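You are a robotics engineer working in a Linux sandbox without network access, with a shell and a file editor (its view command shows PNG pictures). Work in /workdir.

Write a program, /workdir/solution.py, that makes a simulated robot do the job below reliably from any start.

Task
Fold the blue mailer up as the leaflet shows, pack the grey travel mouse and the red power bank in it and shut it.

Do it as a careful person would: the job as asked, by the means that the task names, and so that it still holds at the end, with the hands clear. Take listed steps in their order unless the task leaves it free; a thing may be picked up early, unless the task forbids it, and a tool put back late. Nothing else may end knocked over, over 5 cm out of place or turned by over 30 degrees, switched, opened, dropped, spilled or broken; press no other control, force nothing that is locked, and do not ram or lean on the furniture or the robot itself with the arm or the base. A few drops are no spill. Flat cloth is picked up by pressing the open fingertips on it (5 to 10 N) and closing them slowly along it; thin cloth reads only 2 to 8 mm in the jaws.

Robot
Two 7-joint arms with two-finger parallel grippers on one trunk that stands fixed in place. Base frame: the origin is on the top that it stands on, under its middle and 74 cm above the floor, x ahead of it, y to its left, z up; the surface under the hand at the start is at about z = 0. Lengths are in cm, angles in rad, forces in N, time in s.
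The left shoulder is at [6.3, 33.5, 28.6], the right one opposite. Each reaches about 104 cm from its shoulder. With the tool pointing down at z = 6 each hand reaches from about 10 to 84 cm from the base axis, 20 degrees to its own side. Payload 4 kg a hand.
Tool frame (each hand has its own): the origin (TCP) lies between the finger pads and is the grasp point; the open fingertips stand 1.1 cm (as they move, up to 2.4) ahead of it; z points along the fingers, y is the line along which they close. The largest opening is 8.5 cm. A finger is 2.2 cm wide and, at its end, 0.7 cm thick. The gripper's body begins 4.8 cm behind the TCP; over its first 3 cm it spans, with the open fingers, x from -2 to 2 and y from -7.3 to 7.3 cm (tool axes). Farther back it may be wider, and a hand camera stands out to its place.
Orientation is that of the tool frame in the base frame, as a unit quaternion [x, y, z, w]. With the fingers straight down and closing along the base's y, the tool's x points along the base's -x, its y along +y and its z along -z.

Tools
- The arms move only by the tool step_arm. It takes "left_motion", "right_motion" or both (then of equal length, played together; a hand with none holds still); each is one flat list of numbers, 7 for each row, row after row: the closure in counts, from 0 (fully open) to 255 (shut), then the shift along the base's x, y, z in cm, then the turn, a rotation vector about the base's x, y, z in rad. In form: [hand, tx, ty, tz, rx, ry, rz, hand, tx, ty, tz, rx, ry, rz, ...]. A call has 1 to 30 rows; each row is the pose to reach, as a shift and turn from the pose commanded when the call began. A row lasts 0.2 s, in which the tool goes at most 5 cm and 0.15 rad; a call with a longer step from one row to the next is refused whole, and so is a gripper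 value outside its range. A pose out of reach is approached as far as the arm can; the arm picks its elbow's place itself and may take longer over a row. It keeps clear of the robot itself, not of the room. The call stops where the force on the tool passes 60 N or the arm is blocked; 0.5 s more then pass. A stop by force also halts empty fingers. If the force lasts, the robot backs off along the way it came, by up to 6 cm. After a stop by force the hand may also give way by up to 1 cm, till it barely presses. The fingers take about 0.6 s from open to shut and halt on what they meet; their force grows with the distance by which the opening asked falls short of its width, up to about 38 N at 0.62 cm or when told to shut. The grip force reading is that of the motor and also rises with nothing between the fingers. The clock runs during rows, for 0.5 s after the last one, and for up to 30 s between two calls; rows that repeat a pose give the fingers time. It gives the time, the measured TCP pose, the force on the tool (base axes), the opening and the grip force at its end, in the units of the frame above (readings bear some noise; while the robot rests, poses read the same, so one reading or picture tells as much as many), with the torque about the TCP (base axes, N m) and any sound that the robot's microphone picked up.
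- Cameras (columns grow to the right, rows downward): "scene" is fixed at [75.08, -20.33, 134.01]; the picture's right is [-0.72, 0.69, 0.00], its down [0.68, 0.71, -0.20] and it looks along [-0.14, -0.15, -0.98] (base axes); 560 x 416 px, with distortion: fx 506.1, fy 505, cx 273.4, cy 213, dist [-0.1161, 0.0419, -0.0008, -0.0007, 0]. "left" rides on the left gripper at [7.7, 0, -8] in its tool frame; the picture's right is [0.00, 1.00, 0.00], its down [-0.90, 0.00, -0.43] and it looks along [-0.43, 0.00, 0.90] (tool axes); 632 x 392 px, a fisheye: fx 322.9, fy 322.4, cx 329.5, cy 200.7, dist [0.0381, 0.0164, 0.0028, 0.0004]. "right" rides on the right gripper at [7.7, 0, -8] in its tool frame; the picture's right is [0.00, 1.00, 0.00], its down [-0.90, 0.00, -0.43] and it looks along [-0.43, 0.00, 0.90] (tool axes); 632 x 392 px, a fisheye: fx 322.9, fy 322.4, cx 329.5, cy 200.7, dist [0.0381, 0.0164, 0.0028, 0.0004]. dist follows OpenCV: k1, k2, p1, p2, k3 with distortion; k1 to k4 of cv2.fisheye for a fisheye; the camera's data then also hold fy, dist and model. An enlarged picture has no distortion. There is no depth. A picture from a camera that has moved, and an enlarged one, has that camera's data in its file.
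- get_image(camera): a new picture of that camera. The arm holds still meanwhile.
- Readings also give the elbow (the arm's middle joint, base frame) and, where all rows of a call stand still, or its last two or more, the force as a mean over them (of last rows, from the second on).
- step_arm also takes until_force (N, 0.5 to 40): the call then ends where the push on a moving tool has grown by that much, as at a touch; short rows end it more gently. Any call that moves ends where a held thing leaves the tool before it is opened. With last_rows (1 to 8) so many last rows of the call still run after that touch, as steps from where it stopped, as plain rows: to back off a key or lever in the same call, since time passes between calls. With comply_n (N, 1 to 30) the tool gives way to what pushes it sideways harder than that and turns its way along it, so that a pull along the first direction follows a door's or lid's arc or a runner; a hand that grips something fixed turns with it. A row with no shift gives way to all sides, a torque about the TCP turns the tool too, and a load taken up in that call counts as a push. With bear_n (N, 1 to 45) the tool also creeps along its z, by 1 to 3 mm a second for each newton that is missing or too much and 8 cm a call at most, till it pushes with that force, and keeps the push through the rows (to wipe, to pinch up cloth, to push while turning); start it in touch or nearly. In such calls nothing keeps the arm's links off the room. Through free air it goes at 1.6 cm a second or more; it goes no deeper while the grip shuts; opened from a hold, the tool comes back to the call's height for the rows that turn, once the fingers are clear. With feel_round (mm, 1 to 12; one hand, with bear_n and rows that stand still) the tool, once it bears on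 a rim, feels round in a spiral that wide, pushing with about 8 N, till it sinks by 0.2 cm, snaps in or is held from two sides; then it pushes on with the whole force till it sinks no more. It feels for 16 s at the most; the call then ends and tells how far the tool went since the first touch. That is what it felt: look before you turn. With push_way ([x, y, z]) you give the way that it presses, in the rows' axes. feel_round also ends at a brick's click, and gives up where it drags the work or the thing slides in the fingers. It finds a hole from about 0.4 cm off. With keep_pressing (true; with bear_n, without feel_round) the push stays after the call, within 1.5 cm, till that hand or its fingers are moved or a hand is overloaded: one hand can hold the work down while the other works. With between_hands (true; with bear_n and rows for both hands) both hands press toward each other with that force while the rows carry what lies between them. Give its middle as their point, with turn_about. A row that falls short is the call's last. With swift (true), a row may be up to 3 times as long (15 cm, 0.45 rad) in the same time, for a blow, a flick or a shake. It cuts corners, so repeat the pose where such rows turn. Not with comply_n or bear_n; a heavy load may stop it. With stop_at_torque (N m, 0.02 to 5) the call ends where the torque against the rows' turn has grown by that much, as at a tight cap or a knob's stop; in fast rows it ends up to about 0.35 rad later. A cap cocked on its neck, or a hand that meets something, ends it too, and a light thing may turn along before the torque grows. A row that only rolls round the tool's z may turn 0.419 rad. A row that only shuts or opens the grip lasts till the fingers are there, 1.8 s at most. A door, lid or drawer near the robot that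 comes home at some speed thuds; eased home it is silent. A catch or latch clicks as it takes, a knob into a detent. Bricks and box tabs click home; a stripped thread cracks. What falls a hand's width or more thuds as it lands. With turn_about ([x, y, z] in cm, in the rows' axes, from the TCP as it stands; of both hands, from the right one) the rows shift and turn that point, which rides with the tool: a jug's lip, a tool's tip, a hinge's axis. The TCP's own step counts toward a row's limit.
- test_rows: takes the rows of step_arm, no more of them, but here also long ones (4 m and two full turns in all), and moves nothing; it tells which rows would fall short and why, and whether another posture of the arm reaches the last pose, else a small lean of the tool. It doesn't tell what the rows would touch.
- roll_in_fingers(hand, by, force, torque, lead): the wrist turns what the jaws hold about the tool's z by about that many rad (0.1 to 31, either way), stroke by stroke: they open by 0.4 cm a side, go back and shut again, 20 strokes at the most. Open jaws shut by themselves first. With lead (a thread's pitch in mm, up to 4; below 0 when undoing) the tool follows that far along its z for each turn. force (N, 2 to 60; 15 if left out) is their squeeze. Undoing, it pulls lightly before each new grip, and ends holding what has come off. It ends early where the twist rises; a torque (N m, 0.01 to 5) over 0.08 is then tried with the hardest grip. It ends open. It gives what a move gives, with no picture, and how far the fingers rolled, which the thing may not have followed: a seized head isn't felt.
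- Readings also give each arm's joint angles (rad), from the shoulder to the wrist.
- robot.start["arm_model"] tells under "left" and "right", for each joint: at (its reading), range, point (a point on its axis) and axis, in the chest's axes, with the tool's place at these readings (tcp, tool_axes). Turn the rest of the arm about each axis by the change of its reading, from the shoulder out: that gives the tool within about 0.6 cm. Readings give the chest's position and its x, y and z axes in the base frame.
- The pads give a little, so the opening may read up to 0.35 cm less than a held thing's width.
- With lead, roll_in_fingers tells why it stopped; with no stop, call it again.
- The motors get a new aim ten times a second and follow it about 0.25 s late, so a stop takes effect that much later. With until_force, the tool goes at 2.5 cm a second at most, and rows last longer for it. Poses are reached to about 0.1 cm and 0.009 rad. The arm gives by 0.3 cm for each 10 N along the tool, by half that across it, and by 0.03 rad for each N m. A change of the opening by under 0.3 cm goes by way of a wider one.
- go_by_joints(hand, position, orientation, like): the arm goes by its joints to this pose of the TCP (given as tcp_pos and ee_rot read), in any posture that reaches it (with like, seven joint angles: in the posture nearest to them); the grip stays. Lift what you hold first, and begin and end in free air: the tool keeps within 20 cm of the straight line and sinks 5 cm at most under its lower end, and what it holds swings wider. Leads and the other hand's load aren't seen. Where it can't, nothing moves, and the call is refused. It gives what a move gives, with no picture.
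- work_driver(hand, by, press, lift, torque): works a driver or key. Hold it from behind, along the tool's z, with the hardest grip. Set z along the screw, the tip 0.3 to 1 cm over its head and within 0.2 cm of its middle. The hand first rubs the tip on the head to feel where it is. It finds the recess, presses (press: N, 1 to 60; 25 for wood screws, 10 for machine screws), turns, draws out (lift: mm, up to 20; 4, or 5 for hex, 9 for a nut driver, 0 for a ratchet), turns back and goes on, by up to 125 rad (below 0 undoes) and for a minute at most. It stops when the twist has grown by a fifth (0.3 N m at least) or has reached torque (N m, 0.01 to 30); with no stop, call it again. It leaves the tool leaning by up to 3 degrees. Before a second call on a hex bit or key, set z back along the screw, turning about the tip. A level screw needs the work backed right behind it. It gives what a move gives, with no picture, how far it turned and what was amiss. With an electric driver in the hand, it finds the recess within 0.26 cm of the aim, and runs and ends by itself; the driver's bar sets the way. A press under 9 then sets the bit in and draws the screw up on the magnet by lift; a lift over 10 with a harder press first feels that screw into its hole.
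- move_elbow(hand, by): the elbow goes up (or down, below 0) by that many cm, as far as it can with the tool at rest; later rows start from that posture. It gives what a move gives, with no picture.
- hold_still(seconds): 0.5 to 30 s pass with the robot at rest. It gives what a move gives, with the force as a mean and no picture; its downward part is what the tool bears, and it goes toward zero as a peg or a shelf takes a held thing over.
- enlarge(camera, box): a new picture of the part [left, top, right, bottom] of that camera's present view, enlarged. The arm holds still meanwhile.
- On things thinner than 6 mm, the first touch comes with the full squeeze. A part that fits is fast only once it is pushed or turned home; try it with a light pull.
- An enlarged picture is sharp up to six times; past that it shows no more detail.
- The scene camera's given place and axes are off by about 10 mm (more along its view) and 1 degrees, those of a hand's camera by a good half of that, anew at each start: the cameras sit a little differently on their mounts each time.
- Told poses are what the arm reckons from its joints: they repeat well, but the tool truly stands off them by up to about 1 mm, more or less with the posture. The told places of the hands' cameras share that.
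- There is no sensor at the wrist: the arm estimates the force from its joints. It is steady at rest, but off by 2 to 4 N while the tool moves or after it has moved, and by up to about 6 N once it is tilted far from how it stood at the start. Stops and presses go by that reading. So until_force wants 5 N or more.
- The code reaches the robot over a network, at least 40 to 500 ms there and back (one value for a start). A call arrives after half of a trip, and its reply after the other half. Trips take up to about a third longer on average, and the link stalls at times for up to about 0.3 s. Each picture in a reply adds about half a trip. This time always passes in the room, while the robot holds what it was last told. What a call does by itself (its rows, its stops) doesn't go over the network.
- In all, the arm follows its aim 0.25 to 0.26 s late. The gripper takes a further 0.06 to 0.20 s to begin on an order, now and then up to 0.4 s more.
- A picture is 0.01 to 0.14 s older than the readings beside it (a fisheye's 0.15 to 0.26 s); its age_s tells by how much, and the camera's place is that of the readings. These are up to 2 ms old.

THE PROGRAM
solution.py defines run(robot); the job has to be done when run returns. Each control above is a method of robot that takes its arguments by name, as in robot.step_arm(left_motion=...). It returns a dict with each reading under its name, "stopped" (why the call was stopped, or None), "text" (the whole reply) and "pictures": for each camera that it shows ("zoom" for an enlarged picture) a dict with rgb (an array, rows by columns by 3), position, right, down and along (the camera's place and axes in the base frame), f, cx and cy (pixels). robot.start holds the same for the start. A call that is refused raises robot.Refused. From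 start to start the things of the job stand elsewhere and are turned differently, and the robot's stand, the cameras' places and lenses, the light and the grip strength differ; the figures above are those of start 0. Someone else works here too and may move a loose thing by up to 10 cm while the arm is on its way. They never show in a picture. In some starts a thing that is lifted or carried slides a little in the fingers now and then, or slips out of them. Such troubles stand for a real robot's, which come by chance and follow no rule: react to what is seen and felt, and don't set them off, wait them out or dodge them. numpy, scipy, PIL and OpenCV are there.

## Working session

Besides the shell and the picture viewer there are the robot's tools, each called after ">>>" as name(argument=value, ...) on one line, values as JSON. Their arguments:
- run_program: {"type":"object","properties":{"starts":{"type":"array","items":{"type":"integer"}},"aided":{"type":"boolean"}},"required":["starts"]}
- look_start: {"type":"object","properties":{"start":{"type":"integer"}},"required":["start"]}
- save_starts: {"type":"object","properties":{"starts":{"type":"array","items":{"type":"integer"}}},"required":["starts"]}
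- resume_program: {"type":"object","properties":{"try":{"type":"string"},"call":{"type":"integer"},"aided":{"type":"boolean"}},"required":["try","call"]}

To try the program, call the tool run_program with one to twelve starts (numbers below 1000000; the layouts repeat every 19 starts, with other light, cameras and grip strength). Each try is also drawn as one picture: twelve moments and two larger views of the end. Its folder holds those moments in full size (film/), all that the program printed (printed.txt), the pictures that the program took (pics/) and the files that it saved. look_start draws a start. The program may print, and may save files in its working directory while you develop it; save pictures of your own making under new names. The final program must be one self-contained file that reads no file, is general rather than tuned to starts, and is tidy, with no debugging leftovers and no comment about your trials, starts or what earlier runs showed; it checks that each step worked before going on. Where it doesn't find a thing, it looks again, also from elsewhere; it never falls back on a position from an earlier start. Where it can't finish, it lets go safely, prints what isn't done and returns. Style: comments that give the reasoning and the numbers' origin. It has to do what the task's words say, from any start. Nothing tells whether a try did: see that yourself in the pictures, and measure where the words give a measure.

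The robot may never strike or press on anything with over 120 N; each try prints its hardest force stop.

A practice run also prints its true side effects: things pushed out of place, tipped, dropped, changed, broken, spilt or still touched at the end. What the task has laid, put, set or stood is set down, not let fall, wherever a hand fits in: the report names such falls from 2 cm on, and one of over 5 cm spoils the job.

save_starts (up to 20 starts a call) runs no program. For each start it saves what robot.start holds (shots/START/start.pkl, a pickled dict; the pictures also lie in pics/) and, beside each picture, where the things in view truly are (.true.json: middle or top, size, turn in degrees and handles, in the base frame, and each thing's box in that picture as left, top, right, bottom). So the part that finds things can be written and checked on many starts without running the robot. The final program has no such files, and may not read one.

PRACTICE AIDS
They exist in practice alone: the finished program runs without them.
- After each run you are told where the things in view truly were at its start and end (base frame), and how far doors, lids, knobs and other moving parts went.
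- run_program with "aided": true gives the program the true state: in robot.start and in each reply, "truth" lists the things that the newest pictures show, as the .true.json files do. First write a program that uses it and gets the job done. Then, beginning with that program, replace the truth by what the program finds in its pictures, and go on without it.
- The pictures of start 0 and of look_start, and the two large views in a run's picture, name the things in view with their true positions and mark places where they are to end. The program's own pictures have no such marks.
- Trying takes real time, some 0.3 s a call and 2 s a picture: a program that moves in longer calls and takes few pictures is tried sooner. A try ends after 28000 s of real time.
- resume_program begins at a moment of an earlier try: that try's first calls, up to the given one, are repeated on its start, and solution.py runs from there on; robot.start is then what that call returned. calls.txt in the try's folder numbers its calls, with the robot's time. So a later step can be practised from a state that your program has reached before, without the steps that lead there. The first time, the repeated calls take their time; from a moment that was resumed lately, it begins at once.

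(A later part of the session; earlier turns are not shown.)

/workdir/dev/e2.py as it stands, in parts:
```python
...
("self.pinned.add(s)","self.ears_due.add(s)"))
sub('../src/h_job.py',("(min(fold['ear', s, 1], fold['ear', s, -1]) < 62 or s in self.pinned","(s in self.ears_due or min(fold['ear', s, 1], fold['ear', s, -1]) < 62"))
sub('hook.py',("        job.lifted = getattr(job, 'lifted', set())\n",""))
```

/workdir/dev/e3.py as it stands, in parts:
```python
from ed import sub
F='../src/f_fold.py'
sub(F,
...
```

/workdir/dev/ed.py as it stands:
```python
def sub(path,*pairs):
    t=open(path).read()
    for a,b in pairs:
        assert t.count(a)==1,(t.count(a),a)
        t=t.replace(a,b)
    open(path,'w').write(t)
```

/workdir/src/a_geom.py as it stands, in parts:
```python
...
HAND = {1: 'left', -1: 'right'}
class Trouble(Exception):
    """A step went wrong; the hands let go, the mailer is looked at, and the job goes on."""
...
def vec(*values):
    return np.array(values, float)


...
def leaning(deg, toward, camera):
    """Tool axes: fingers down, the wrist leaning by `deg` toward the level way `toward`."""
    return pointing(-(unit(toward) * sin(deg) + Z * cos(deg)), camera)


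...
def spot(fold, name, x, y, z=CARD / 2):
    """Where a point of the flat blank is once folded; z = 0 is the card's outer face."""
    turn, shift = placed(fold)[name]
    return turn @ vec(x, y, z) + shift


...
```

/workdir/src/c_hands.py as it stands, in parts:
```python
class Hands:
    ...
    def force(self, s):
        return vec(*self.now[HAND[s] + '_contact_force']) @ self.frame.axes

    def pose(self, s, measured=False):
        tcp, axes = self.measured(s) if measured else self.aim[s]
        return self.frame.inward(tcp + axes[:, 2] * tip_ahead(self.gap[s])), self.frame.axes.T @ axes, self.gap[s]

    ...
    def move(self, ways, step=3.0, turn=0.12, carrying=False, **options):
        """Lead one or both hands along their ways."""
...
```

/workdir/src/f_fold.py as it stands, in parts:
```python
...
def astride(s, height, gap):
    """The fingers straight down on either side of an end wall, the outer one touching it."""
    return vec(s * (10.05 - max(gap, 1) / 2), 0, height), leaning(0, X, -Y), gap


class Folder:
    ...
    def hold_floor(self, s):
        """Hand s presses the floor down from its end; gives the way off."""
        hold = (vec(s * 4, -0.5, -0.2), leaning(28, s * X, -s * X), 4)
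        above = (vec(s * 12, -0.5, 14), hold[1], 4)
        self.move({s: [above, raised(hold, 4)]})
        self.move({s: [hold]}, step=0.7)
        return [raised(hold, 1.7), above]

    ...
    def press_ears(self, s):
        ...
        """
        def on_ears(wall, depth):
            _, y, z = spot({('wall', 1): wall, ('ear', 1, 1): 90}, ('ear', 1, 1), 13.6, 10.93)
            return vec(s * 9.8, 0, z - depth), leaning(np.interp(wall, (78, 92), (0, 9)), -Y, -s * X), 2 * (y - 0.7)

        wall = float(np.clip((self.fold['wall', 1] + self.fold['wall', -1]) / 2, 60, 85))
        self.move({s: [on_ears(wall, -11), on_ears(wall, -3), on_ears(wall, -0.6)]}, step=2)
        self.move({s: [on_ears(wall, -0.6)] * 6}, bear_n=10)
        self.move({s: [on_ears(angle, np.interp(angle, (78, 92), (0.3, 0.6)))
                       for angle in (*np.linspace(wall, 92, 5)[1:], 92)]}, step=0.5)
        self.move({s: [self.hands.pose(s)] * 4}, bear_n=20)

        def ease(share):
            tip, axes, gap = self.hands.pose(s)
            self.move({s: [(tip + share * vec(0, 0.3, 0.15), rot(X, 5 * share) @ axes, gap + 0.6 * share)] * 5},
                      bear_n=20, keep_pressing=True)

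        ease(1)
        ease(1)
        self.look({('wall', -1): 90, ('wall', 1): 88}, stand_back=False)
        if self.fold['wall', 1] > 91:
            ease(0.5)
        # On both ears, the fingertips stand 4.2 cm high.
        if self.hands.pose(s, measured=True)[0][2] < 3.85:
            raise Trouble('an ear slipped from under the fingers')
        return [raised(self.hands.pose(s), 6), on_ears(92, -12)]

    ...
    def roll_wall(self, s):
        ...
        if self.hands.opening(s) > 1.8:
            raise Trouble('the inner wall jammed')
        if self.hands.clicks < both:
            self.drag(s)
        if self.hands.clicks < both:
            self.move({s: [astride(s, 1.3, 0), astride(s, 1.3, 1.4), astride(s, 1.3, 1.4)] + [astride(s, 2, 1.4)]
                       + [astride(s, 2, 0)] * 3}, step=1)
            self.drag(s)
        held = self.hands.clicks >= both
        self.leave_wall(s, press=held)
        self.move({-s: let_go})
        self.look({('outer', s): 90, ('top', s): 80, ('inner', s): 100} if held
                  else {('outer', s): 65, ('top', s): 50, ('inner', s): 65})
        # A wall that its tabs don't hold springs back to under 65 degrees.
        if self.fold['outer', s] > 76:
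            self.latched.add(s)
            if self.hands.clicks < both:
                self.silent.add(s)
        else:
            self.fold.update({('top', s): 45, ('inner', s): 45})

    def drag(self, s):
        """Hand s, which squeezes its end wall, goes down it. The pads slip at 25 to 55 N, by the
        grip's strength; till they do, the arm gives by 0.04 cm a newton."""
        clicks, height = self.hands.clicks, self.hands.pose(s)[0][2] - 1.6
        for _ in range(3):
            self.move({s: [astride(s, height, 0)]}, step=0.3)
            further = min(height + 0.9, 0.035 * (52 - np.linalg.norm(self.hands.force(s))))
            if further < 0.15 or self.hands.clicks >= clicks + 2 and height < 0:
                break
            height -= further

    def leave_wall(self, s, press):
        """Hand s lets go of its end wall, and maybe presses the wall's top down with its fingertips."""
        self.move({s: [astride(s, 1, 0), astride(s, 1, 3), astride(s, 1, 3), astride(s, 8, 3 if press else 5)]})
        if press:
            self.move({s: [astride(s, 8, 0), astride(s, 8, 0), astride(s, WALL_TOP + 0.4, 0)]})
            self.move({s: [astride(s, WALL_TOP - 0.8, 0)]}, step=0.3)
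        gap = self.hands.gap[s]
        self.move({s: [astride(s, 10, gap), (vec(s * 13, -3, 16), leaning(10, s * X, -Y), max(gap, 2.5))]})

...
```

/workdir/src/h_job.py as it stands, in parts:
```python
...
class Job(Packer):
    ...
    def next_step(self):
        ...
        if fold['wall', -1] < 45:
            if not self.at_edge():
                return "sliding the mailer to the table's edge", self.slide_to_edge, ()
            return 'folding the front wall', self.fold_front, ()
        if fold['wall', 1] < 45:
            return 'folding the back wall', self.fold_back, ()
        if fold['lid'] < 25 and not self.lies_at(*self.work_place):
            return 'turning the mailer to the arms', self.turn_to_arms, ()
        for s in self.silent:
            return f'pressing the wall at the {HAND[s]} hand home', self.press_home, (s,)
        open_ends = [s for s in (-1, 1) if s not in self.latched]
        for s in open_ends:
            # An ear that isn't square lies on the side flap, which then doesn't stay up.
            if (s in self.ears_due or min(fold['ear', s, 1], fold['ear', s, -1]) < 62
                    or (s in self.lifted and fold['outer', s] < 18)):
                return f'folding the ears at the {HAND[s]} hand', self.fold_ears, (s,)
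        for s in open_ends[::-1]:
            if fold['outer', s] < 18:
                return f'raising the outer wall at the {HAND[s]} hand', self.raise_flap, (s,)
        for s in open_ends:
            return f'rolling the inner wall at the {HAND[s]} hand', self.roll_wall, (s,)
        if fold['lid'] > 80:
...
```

View /workdir/pics/s.png

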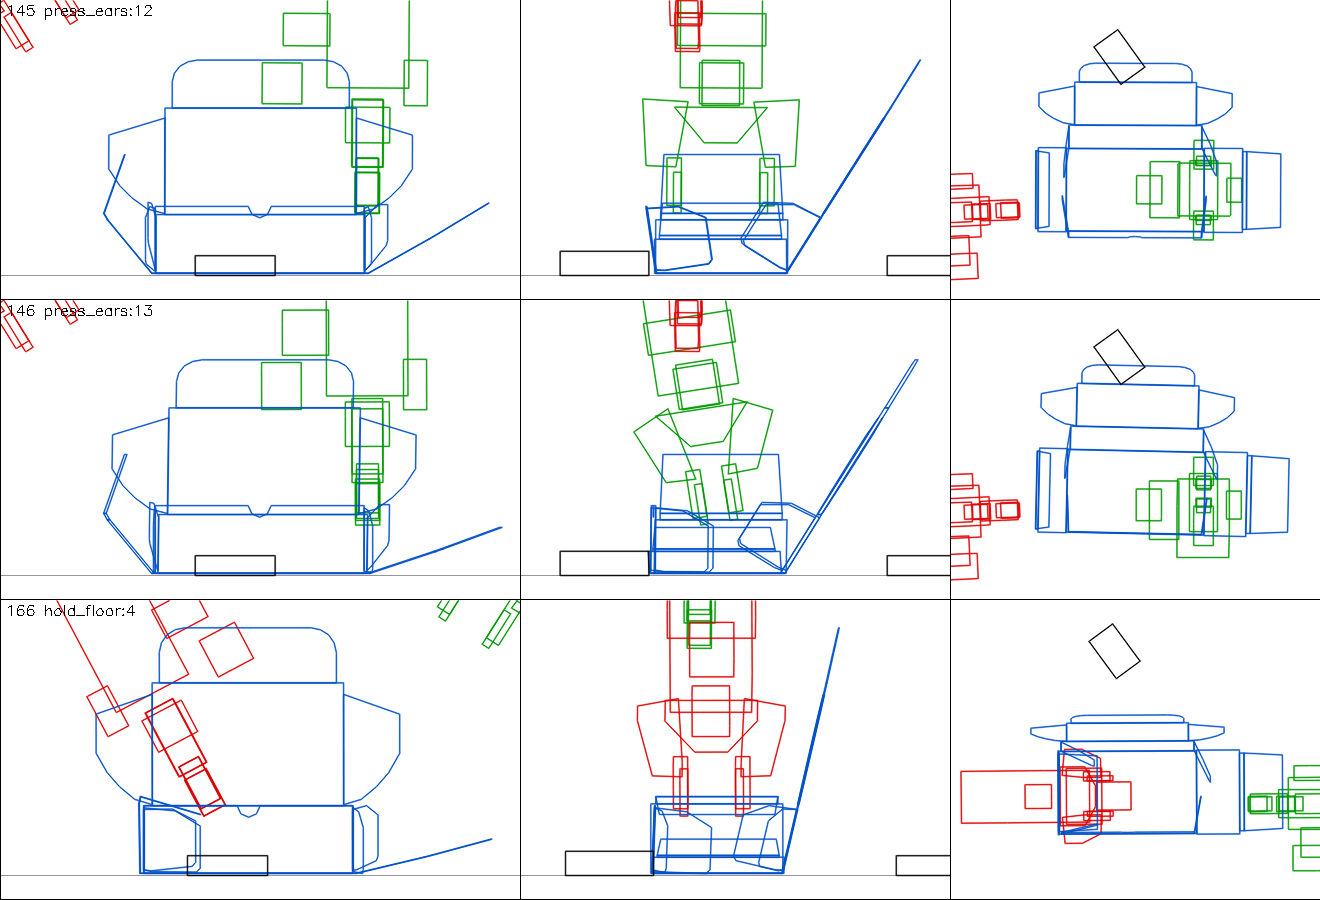

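```bash
cd /workdir/dev; cat > e1.py <<'EOF'
from ed import sub
sub('../src/f_fold.py',
("""        def on_ears(wall, depth):
            _, y, z = spot({('wall', 1): wall, ('ear', 1, 1): 90}, ('ear', 1, 1), 13.6, 10.93)
            return vec(s * 9.8, 0, z - depth), leaning(np.interp(wall, (78, 92), (0, 9)), -Y, -s * X), 2 * (y - 0.7)

        wall = float(np.clip((self.fold['wall', 1] + self.fold['wall', -1]) / 2, 60, 85))
""",
"""        def on_ears(wall, depth):
            # Under the lid's weight the back wall leans out farther; its finger starts farther out too.
            _, y, z = spot({('wall', 1): wall, ('ear', 1, 1): 90}, ('ear', 1, 1), 13.6, 10.93)
            out = np.interp(wall, (first, 92), (0.1 * lag, 0))
            return (vec(s * 9.8, out / 2, z - depth), leaning(np.interp(wall, (78, 92), (0, 9)), -Y, -s * X),
                    2 * (y - 0.7) + out)

        first = wall = float(np.clip((self.fold['wall', 1] + self.fold['wall', -1]) / 2, 60, 85))
        lag = np.clip(wall - self.fold['wall', 1], 0, 6)
"""),
("""        self.move({s: [self.hands.pose(s)] * 4}, bear_n=20)

""",
"""        self.move({s: [self.hands.pose(s)] * 4}, bear_n=20)
        # On both ears the fingertips stand 4.3 to 4.5 cm high, on one alone at most 3.7.
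        if self.hands.pose(s, measured=True)[0][2] < 3.95:
            raise Trouble('an ear slipped from under the fingers')

"""),
("""        # On both ears, the fingertips stand 4.2 cm high.
        if self.hands.pose(s, measured=True)[0][2] < 3.85:
            raise Trouble('an ear slipped from under the fingers')
        return""",
"""        if self.hands.pose(s, measured=True)[0][2] < 3.85 or min(self.fold['wall', 1], self.fold['wall', -1]) < 68:
            raise Trouble('an ear slipped from under the fingers')
        return"""),
("""        hold = (vec(s * 4, -0.5, -0.2), leaning(28, s * X, -s * X), 4)
        above = (vec(s * 12, -0.5, 14), hold[1], 4)
""",
"""        # A side flap whose inner wall is bent already stands 12 cm high: the hand comes down inside it.
        bent = self.fold['top', s] + self.fold['inner', s] > 30
        hold = (vec(s * 4, -0.5, -0.2), leaning(18 if bent else 28, s * X, -s * X), 4)
        above = (vec(s * 4.5, -0.5, 17) if bent else vec(s * 12, -0.5, 14), hold[1], 4)
"""),
("""        held = self.hands.clicks >= both
        self.leave_wall(s, press=held)
        self.move({-s: let_go})
""",
"""        held = self.hands.clicks >= both
        if held:
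            self.latched.add(s)
        self.leave_wall(s, press=held)
        self.move({-s: let_go})
        self.latched.discard(s)
"""),
("""0.035 * (52 - np.linalg.norm(self.hands.force(s))))
            if further < 0.15 or self.hands.clicks >= clicks + 2 and height < 0:""",
"""0.032 * (52 - np.linalg.norm(self.hands.force(s))))
            if further < 0.15 or self.hands.clicks >= clicks + 2:"""),
("the arm gives by 0.04 cm a newton", "the arm gives by a good 0.03 cm a newton"),
("""        self.move({s: [astride(s, 1, 0), astride(s, 1, 3), astride(s, 1, 3), astride(s, 8, 3 if press else 5)]})""",
"""        self.move({s: [astride(s, 1, 0)] * 3 + [astride(s, 1, 3)] * 2 + [astride(s, 8, 3 if press else 5)]})"""),
)
sub('../src/h_job.py',
("min(fold['ear', s, 1], fold['ear', s, -1]) < 62", "min(fold['ear', s, 1], fold['ear', s, -1]) < 71"),
("""        for s in self.silent:
            return f'pressing the wall at the {HAND[s]} hand home', self.press_home, (s,)
        open_ends = [s for s in (-1, 1) if s not in self.latched]
""",
"""        open_ends = [s for s in (-1, 1) if s not in self.latched]
        for s in [*self.silent, *(s for s in open_ends if min(fold['outer', s], fold['inner', s]) > 76)]:
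            return f'pressing the wall at the {HAND[s]} hand home', self.press_home, (s,)
"""))
EOF
python3 e1.py; cd ..; cat src/e_sight.py src/g_pack.py; for r in runs/06[01]_start*; do python3 - <<EOF
import glob,pickle
EOF
done; grep -h "^LOOK" runs/06[01]_start*/log.txt | grep -o "[lr][fb]e [0-9]*/[0-9]*" | awk '{split($2,a,"/"); if (a[1]<76 && a[2]>72) print}' | sort | uniq -c
```

```text
# How a side flap may be left, as the angles of its outer wall, its top and its inner wall.
END_SHAPES = [(0, 0, 0), (38, 0, 0), (38, -15, 0), (50, 40, 0), (52, 40, 35), (55, 40, 65), (90, 80, 100)]


class Eyes:
    """Takes pictures, and keeps what is known of the cameras' mounting errors."""

    def __init__(self, robot, hands):
        self.robot, self.hands, self.outline = robot, hands, Outline()
        self.fixes = {camera: np.zeros(6) for camera in ('scene', 'left', 'right')}
        self.overview = self.view('scene', robot.start['pictures']['scene'])

    def view(self, camera, picture):
        mount = np.eye(3) if camera == 'scene' else self.hands.measured(1 if camera == 'left' else -1)[1]
        view = View(camera, picture, mount, self.hands.balls())
        view.remount(self.fixes[camera])
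        return view

    def take(self, camera):
        return self.view(camera, self.robot.get_image(camera=camera)['pictures'][camera])

    def close_up(self, middle, half):
        """The scene camera's picture of what lies within `half` cm of a point."""
        self.overview.remount(self.fixes['scene'])
        corners = self.overview.project(middle + half * np.array([X, -X, Y, -Y]))
        size = self.overview.rgb.shape[1::-1]
        low, high = np.clip(corners.min(0), 0, size), np.clip(corners.max(0), 0, size)
        if (high - low).min() < 40:
            return self.take('scene')
        box = [int(x) for x in (*low, *high)]
        return self.view('scene', self.robot.enlarge(camera='scene', box=box)['pictures']['zoom'])

    def all_views(self, middle, half=32):
        # The scene comes first: a hand camera's picture lags, and the arm has by then come to rest.
        return [self.close_up(middle, half), self.take('left'), self.take('right')]

    def read_mailer(self, views, box, fold, doubtful, known):
        """The mailer's place and crease angles, or None if no shape of it explains the views.

        `fold` is what is expected. The `doubtful` creases may be anywhere, the `known` ones are
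        held by the box itself, those that were never bent stay flat, and the rest may have crept.
        """
        outline = self.outline
        state = np.r_[box.origin[:2], box.yaw, [fold[name] for name in CREASES]]
        spread = np.r_[5, 5, 10, [0 if name in known else 10 if name in doubtful or abs(fold[name]) > 8 else 2
                                  for name in CREASES]]
        steps = np.where(spread == 10, 8.0, 0.0)
        steps[:3] = 2, 2, 4

        def cover(trial):
            # A crease that the views don't show stays as expected: a pixel for each degree off.
            return outline.cover(views, trial) - np.abs(trial - expected)[3:].sum()

        def best_of(names, choices):
            trials = np.tile(state, (len(choices) + 1, 1))
            trials[1:, [3 + CREASES.index(name) for name in names]] = choices
            return max(trials, key=cover)

        expected, best = state, (0.0, None)
        for thorough in (False, True):
            if thorough:
                # Someone may have moved it, or a crease may have given way.
                doubtful = [name for name in CREASES if name not in known]
                starts = [state + np.r_[dx, dy, turn, np.zeros(len(CREASES))] for dx in range(-12, 13, 6)
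                          for dy in range(-12, 13, 6) for turn in (-40, -20, 0, 20, 40)]
                state = max(starts, key=cover)
            state = climb(cover, state, steps[:3], 2)[0]
            for s in [s for s in ENDS if ('top', s) in doubtful]:
                state = best_of([('outer', s), ('top', s), ('inner', s)], END_SHAPES)
            for name in [name for name in CREASES if name in doubtful]:
                state = best_of([name], [[angle] for angle in range(-30 if name[0] == 'ear' else 0, 121, 10)])
            state = climb(cover, state, steps, 3)[0]
            state, tally = outline.fit(views, state, spread, self.fixes)
            in_view, fitting = tally.sum(0)
            share = fitting / max(in_view, 100)
            if share > best[0] + 0.03:
                best = (share, state)
            if share > 0.8:
                break
        # Panels seen edge-on show no blue, so even the right shape may fit only two thirds of its rim.
        share, state = best
        return (Frame(state[:2], state[2]), dict(zip(CREASES, state[3:]))) if share > 0.55 else None


# ------------------------------------------------------------------------------- packing

def redness(view):
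    red, green, blue = view.rgb.transpose(2, 0, 1)
    return np.clip(((red + 5) / (np.maximum(green, blue) + 5) - 1.35) * 3, 0, 1)


def greyness(view):
    """Against the beige table, grey plastic is a sixth bluer and about 0.7 times as bright."""
    red, green, blue = cv2.GaussianBlur(view.rgb, (0, 0), 0.7).transpose(2, 0, 1)
    tint, light = (blue + 3) / (red + 3), green / view.table_light
    cues = [(tint - 1.04) * 18, (1.5 - tint) * 6, (light - 0.25) * 8, (0.97 - light) * 8,
            (0.17 - np.abs((green + 3) / (red + 3) - 1.05)) * 15]
    return np.clip(np.min(cues, axis=0), 0, 1)


class Thing:
    """A thing to pack. In its own frame, x runs across it and y along it."""

    def __init__(self, name, size, roundness, colour, slot):
        self.name, self.size, self.roundness, self.colour, self.slot = name, size, roundness, colour, slot
        self.place = self.first_place = None
        self.packed = False

    def rim(self, grown=0.0, scale=1.0):
        """Its outline from above, a superellipse."""
        round_trip = np.radians(np.arange(0, 360, 7.5))
        circle = np.c_[np.cos(round_trip), np.sin(round_trip)]
        return np.sign(circle) * np.abs(circle) ** self.roundness * (vec(*self.size[:2]) / 2 * scale + grown)

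    def hull(self):
        """Points round its body; the rounder it is, the more it narrows toward the top."""
        layers = ((0.15, 1), (0.5, 1), (0.8, 1 - 0.4 * self.roundness ** 2), (1, 1 - self.roundness ** 2))
        return np.vstack([np.c_[self.rim(0, scale), np.full(48, self.size[2] * height)] for height, scale in layers])

    def find(self, views, table, middle, reach):
        """Its place within `reach` cm of a point, or None: a patch of its colour, size and shape."""
        cell, maps = 0.4, [self.colour(view) * view.open for view in views]
        steps = np.arange(-reach - 8, reach + 8, cell)
        grid = np.stack(np.meshgrid(middle[0] + steps, middle[1] + steps, [0.6 * self.size[2]]), -1)[:, :, 0]
        flat = [(sample(image, view.project(grid)), sample(view.open, view.project(grid)))
                for image, view in zip(maps, views)]
        # Pictures on the upright leaflet seem to lie far back on the table; there a patch counts less.
        near = np.interp(table.inward(grid)[..., 1], (0, 2, 46, 62), (0, 1, 1, 0))
        near *= np.hypot(*np.meshgrid(steps, steps)) < reach
        best = (0.3, None)
        for yaw in range(0, 180, 15):
            inner, outer = np.zeros((2, 41, 41), np.float32)
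            for mask, grown in ((inner, 0), (outer, 1.6)):
                corners = self.rim(grown) @ rot(Z, yaw)[:2, :2].T / cell + 20
                cv2.fillPoly(mask, [np.round(corners * 8).astype(np.int32)], 1, shift=3)
            inner, ring = inner / inner.sum(), (outer - inner) / (outer - inner).sum()
            # Filled inside and empty all round, as a mean over the views that show the spot.
            shown = sum(cv2.filter2D(clear, -1, inner) for _, clear in flat)
            score = sum(cv2.filter2D(image, -1, inner - ring) for image, _ in flat) / np.maximum(shown, 1) * near
            if score.max() > best[0]:
                best = (score.max(), np.r_[grid[np.unravel_index(score.argmax(), score.shape)][:2], yaw])
        if best[1] is None:
            return None
        hull = self.hull()

        def cover(state):
            points, total = Frame(state[:2], state[2]).outward(hull), 0.0
            for image, view in zip(maps, views):
                mask = np.zeros(image.shape, np.uint8)
                pixels = np.clip(view.project(points), -2000, 2000)
                cv2.fillConvexPoly(mask, cv2.convexHull(np.round(pixels * 8).astype(np.int32)), 1, shift=3)
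                total += float((image[mask > 0] - 0.35 * view.open[mask > 0]).sum())
            return total

        state = climb(cover, best[1], vec(0.4, 0.4, 8), 4)[0]
        return Frame(state[:2], state[2])


# In the box the hand leans to the front, clear of the tuck flap that hangs over it. Its knuckles
# (7.3 cm a side) keep it within 2.4 cm of the middle, so the mouse is then pushed aside.
# Things are carried low, so that one that slips out has no height to fall from.
PACK_LEAN, GRIP_HEIGHT, CARRY_HEIGHT = 25, 0.7, 2.0
PACKER = -1     # leaning like that, only the right arm reaches into the box
ASIDE_PLACE = (-54, 11.5, -38)      # for the box, where it stands in the way of a thing


class Packer(Folder):
    def __init__(self, robot):
        super().__init__(robot)
        self.mouse = Thing('grey travel mouse', (5.4, 9.4, 2.2), 0.8, greyness, -2.3)
        self.bank = Thing('red power bank', (4.2, 6.6, 1.8), 0.2, redness, 2.4)
        self.clearing = None

    def lead(self, way, **options):
        self.move({PACKER: way}, **options)

    # ---- finding

    def survey(self):
        views = super().survey()
        # Where the flat blank lay, the table is known to be free.
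        self.clearing = self.box.outward((0, 6.5, 0))
        for thing in (self.mouse, self.bank):
            thing.place = thing.first_place = thing.find(views, self.table, self.clearing, 48)

    def locate(self, thing):
        """Look for a thing where it was last seen, then all over the table, then from above."""
        eyes, last = self.eyes, self.clearing if thing.place is None else thing.place.origin
        place = (thing.find(eyes.all_views(last, 20), self.table, last, 14)
                 or thing.find([eyes.take(camera) for camera in eyes.fixes], self.table, self.clearing, 48))
        for along in (-18, 6):
            if place is None:
                above = self.box.inward(self.clearing + self.table.axes @ vec(along, 8, 33))
                self.reach_over((above, leaning(0, X, -Y), FULL), 0)
                place = thing.find([eyes.take(HAND[PACKER]), eyes.take('scene')], self.table, self.clearing, 48)
        if place is None:
            raise Trouble(f'the {thing.name} is not to be seen')
        thing.place, thing.first_place = place, thing.first_place or place

    def still_there(self, thing):
        """Look again from close by. False if the thing has been moved since the way was planned."""
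        before = thing.place
        views = [self.eyes.close_up(before.origin, 20), self.eyes.take(HAND[PACKER])]
        place = thing.find(views, self.table, before.origin, 14)
        if place is None:
            raise Trouble(f'the {thing.name} is no longer to be seen')
        turned = wrapped(place.yaw - before.yaw, 180)
        thing.place = Frame(place.origin, before.yaw + turned)
        return np.linalg.norm(place.origin - before.origin) < 2 and abs(turned) < 20

    def in_box(self, thing):
        x, y, _ = self.box.inward(thing.place.origin)
        return abs(x) < 7.5 and abs(y) < 4

    # ---- planning

    def box_points(self):
        """Points all over the box and its upright lid, in the base frame."""
        walls = [(x, y, z) for x in range(-10, 11, 2) for y in (-6, 6) for z in (2, 6)]
        lid = [(x, 6, z) for x in range(-8, 9, 4) for z in (10, 14)]
        state = np.r_[self.box.origin[:2], self.box.yaw, [self.fold[name] for name in CREASES]]
        return np.vstack([self.eyes.outline.points(state)[0][::2], self.box.outward(walls + lid)])

    def rate(self, way):
        """How good a way is (below 0: not to be taken), and the elbow's swivel to start it with."""
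        arm, box, best = self.hands.arms[PACKER], self.box_points(), (-99, 0)
        poses = way[:1] + [(a[0] + (b[0] - a[0]) * t, Rotation.from_rotvec(turn_between(a[1], b[1]) * t).as_matrix()
                            @ a[1], b[2]) for a, b in zip(way, way[1:]) for t in (1 / 3, 2 / 3, 1)]
        # Farther back than the things lay, the leaflet may stand; it leans back by 0.3 cm a cm.
        back = 3 + max(self.table.inward(thing.first_place.origin)[1]
                       for thing in (self.mouse, self.bank) if thing.first_place)
        for swivel in (0, 25):
            angles, room, clear, beyond = arm.posture(*self.hands.tcp(way[0]), swivel), 25, 4, 0
            for pose in poses:
                angles = None if angles is None else arm.solve(*self.hands.tcp(pose), swivel, angles)
                if angles is None:
                    break
                balls = arm.balls(angles, pose[2])
                low = balls[balls[:, 2] < 22]
                room, clear = min(room, arm.room(angles)), min(clear, distance(balls, box))
                beyond = np.max(self.table.inward(low[:, :3])[:, 1] + low[:, 3] - 0.3 * low[:, 2] - back, initial=beyond)
            else:
                score = min(room - 4, 4 * (clear - 1))
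                best = max(best, (score if score < 0 else 40 + score + room / 3 - 3 * beyond - swivel / 10, swivel))
        return best

    def fetching(self, thing, quarter, lean, roll):
        """The way from above a thing, low round the box's end, to where it is lifted over the wall.

        `quarter` picks the side of the thing that the camera is on; `roll` the way round the hand turns.
        """
        heading = thing.place.yaw - self.box.yaw + 90 * quarter
        camera, width = rot(Z, heading) @ -Y, thing.size[quarter % 2]
        middle, axes = self.box.inward(thing.place.origin), leaning(lean, camera, camera)
        tip = middle + Z * (GRIP_HEIGHT + 0.7 * abs(sin(lean))) + 0.5 * axes[:, 2] * (1, 1, 0)
        # Asked for 0.8 cm less than the width, the fingers squeeze with their full force.
        wide, tight = min(FULL, width + 2.4), width - 0.8
        way = [(tip + 9 * Z, axes, wide), (tip, axes, wide), (tip + CARRY_HEIGHT * Z, axes, tight)]
        stops = [vec(-21, max(13, middle[1] - 5), 0)] if middle[1] > 6 and middle[0] > -21 else []
        stops += [vec(-22, 3, 0)] if middle[1] > 3 else []
        stops += [vec(-21, -5.5, 0)]
        turn = wrapped(-heading) + 360 * roll
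        for stop, share in zip(stops, np.linspace(0, 1, len(stops) + 1)[1:]):
            camera = rot(Z, heading + share * turn) @ -Y
            way.append((stop + Z * (tip[2] + CARRY_HEIGHT), leaning(lean, camera, camera), tight))
        return way

    def plan_fetch(self, thing):
        """The best grasp, as the swivel and the arguments of `fetching`; None if there is none."""
        plans = []
        # The mouse is too long to be gripped by its ends.
        for quarter in range(0, 4, 1 if thing.size[1] < FULL - 1.5 else 2):
            heading = wrapped(thing.place.yaw - self.box.yaw + 90 * quarter)
            for lean in (PACK_LEAN, 12, 0, -12, 40, -25):
                for roll in (0, int(np.sign(heading))) if abs(heading) > 100 else (0,):
                    score, swivel = self.rate(self.fetching(thing, quarter, lean, roll))
                    # Better are a lean that needn't change in the box, a grip on the long sides and a short turn.
                    cost = abs(PACK_LEAN - lean) / 3 + 4 * (quarter % 2) + 9 * abs(roll)
                    if score > 0:
                        plans.append((cost - score, swivel, quarter, lean, roll))
        return min(plans)[1:] if plans else None

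    # ---- moving

    def reach_over(self, pose, swivel):
        """Go to a pose beside the box, at a height of 30 cm if the lid is near the way."""
        tip, axes, _ = self.hands.pose(PACKER)
        line = np.vstack([np.linspace(tip, pose[0], 12) + Z * up for up in (0, 10)])
        if distance(np.c_[self.box.outward(line), np.full(24, 10)], self.box_points()) > 0:
            self.lead([(tip, axes, pose[2])])
            self.hands.travel(PACKER, pose, swivel)
        else:
            self.lead([(vec(*tip[:2], 30), axes, pose[2])])
            self.hands.travel(PACKER, (vec(*pose[0][:2], 27), pose[1], pose[2]), swivel)
            self.lead([pose])

    def draw_out(self, thing, goal):
        """Other gear stands too close to the mouse for the jaws: a fingertip laid on its far slope
        slides it out onto the free table, as one moves a mouse."""
        def way():
            start, end = self.box.inward(thing.place.origin), self.box.inward(goal)
            toward = unit(end - start)
            axes = leaning(50, toward, -toward)
            # The fingertips' low edge goes nearly halfway out to its rim, 0.35 cm lower than its crest.
            rim = self.box.inward(thing.place.outward(np.c_[thing.rim(), np.zeros(48)])) - start
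            touch = start + 0.45 * (rim @ toward).min() * toward + Z * (thing.size[2] - 0.35) + 1.1 * axes[:, 0]
            drawn = touch + end - start
            # It starts short of the mouse and open, so that the hand's camera sees it past the fingers.
            return [(touch + 10 * toward + 11 * Z, axes, FULL), (touch + 3 * toward + 7 * Z, axes, 0),
                    (touch + 1.5 * Z, axes, 0), (touch, axes, 0), (drawn, axes, 0), (drawn + 9 * Z, axes, 0)]

        score, swivel = self.rate(way())
        while score < 0:
            if np.linalg.norm(goal - thing.place.origin) < 7:
                raise Trouble(f'there is no room to slide the {thing.name} out')
            goal = goal + 2 * unit(thing.place.origin - goal)
            score, swivel = self.rate(way())
        self.reach_over(way()[0], swivel)
        if self.still_there(thing):
            _, near, over, touch, drawn, clear = way()
            self.lead([near, over])
            self.lead([touch], step=0.4)
            self.lead([drawn], step=1)
            self.lead([clear])
            thing.place = Frame(goal, thing.place.yaw)

    def check_hold(self, thing, tight):
        if not 0.25 < self.hands.opening(PACKER) - tight < 1.3:
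            raise Trouble(f'the {thing.name} is not in the fingers')

    def set_aside(self, tight, low, high):
        """A thing that is still in the fingers when its way ends early is set down beside the box."""
        if self.hands.opening(PACKER) - tight > 0.25:
            (x, y, z), axes, _ = self.hands.pose(PACKER, measured=True)
            stops = [(x, y, low)] if z < low + CARRY_HEIGHT + 1 and max(abs(x) / 12, abs(y) / 8) > 1 else [
                (x, y, high), (x, -5.5, high), (-21, -5.5, high), (-21, -5.5, low)]
            self.lead([(vec(*stop), axes, tight) for stop in stops], step=1.5)

    def put_in(self, thing, quarter, lean, roll):
        over, down, lifted, *round_box = self.fetching(thing, quarter, lean, roll)
        axes, tight = leaning(PACK_LEAN, -Y, -Y), lifted[2]
        self.lead([over, raised(down, 3)])
        self.lead([down, backed(down, 0, tight), backed(down, 0, tight)], step=1.5)
        self.check_hold(thing, tight)
        # Leaning otherwise than it was picked up with, the thing hangs aslant by this much.
        droop = thing.size[1 - quarter % 2] / 2 * abs(sin(PACK_LEAN - lean))
        seat, high = vec(thing.slot, 0.3, CARD + down[0][2]), WALL_TOP + down[0][2] + droop + 1.2
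        try:
            self.lead([lifted] + round_box, carrying=True)
            self.check_hold(thing, tight)
            # It crosses the end wall at the front, ahead of the lid's wing.
            self.lead([(vec(-17, -5.5, high), axes, tight), (vec(thing.slot, -5.5, high), axes, tight),
                       (vec(thing.slot, 0, high), axes, tight), (seat + Z * (droop + 1), axes, tight)],
                      step=2.5, carrying=True)
            self.check_hold(thing, tight)
        except Trouble:
            self.set_aside(tight, down[0][2], high)
            raise
        finally:
            thing.place = Frame(self.box.outward(self.hands.pose(PACKER, measured=True)[0]))
        # Its low end meets the floor first, and it swivels level between the pads.
        loose = tight + 1.6
        self.lead([(seat, axes, tight)], step=0.4)
        self.lead([(seat, axes, loose), (seat, axes, loose), (seat + vec(0, -1, 3.5), axes, loose)], step=1.5)
        if thing is self.mouse:
            self.lead([(vec(2.6, -0.7, 4.5), axes, 0), (vec(2.6, 0.5, 1.2), axes, 0)], step=2)
            self.lead([(vec(-1.2, 0.5, 1.2), axes, 0), (vec(0, -0.7, 4.5), axes, 0)], step=1)
        gap = self.hands.gap[PACKER]
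        self.lead([(vec(0, -3.5, 10), axes, gap), (vec(-12, -8, 18), axes, gap)])
        self.look()

    def pack(self, thing):
        """Do what the thing, as it is now seen, needs next."""
        self.locate(thing)
        outward = unit(self.clearing - thing.first_place.origin)
        if self.in_box(thing):
            thing.packed, self.work_place = True, WORK_PLACE
        elif thing is self.mouse and (thing.place.origin - thing.first_place.origin) @ outward < 6:
            self.draw_out(thing, thing.first_place.origin + 12 * outward)
        else:
            plan = self.plan_fetch(thing)
            if plan is None:
                self.work_place = ASIDE_PLACE
                raise Trouble(f'the hand does not get at the {thing.name}')
            swivel, *grasp = plan
            self.reach_over(self.fetching(thing, *grasp)[0], swivel)
            if self.still_there(thing):
                self.put_in(thing, *grasp)
            else:
                self.lead([raised(self.hands.pose(PACKER), 12)])


      1 rbe 69/82
      1 rbe 69/87
      1 rbe 70/76
      1 rbe 70/79
      1 rbe 73/86
```

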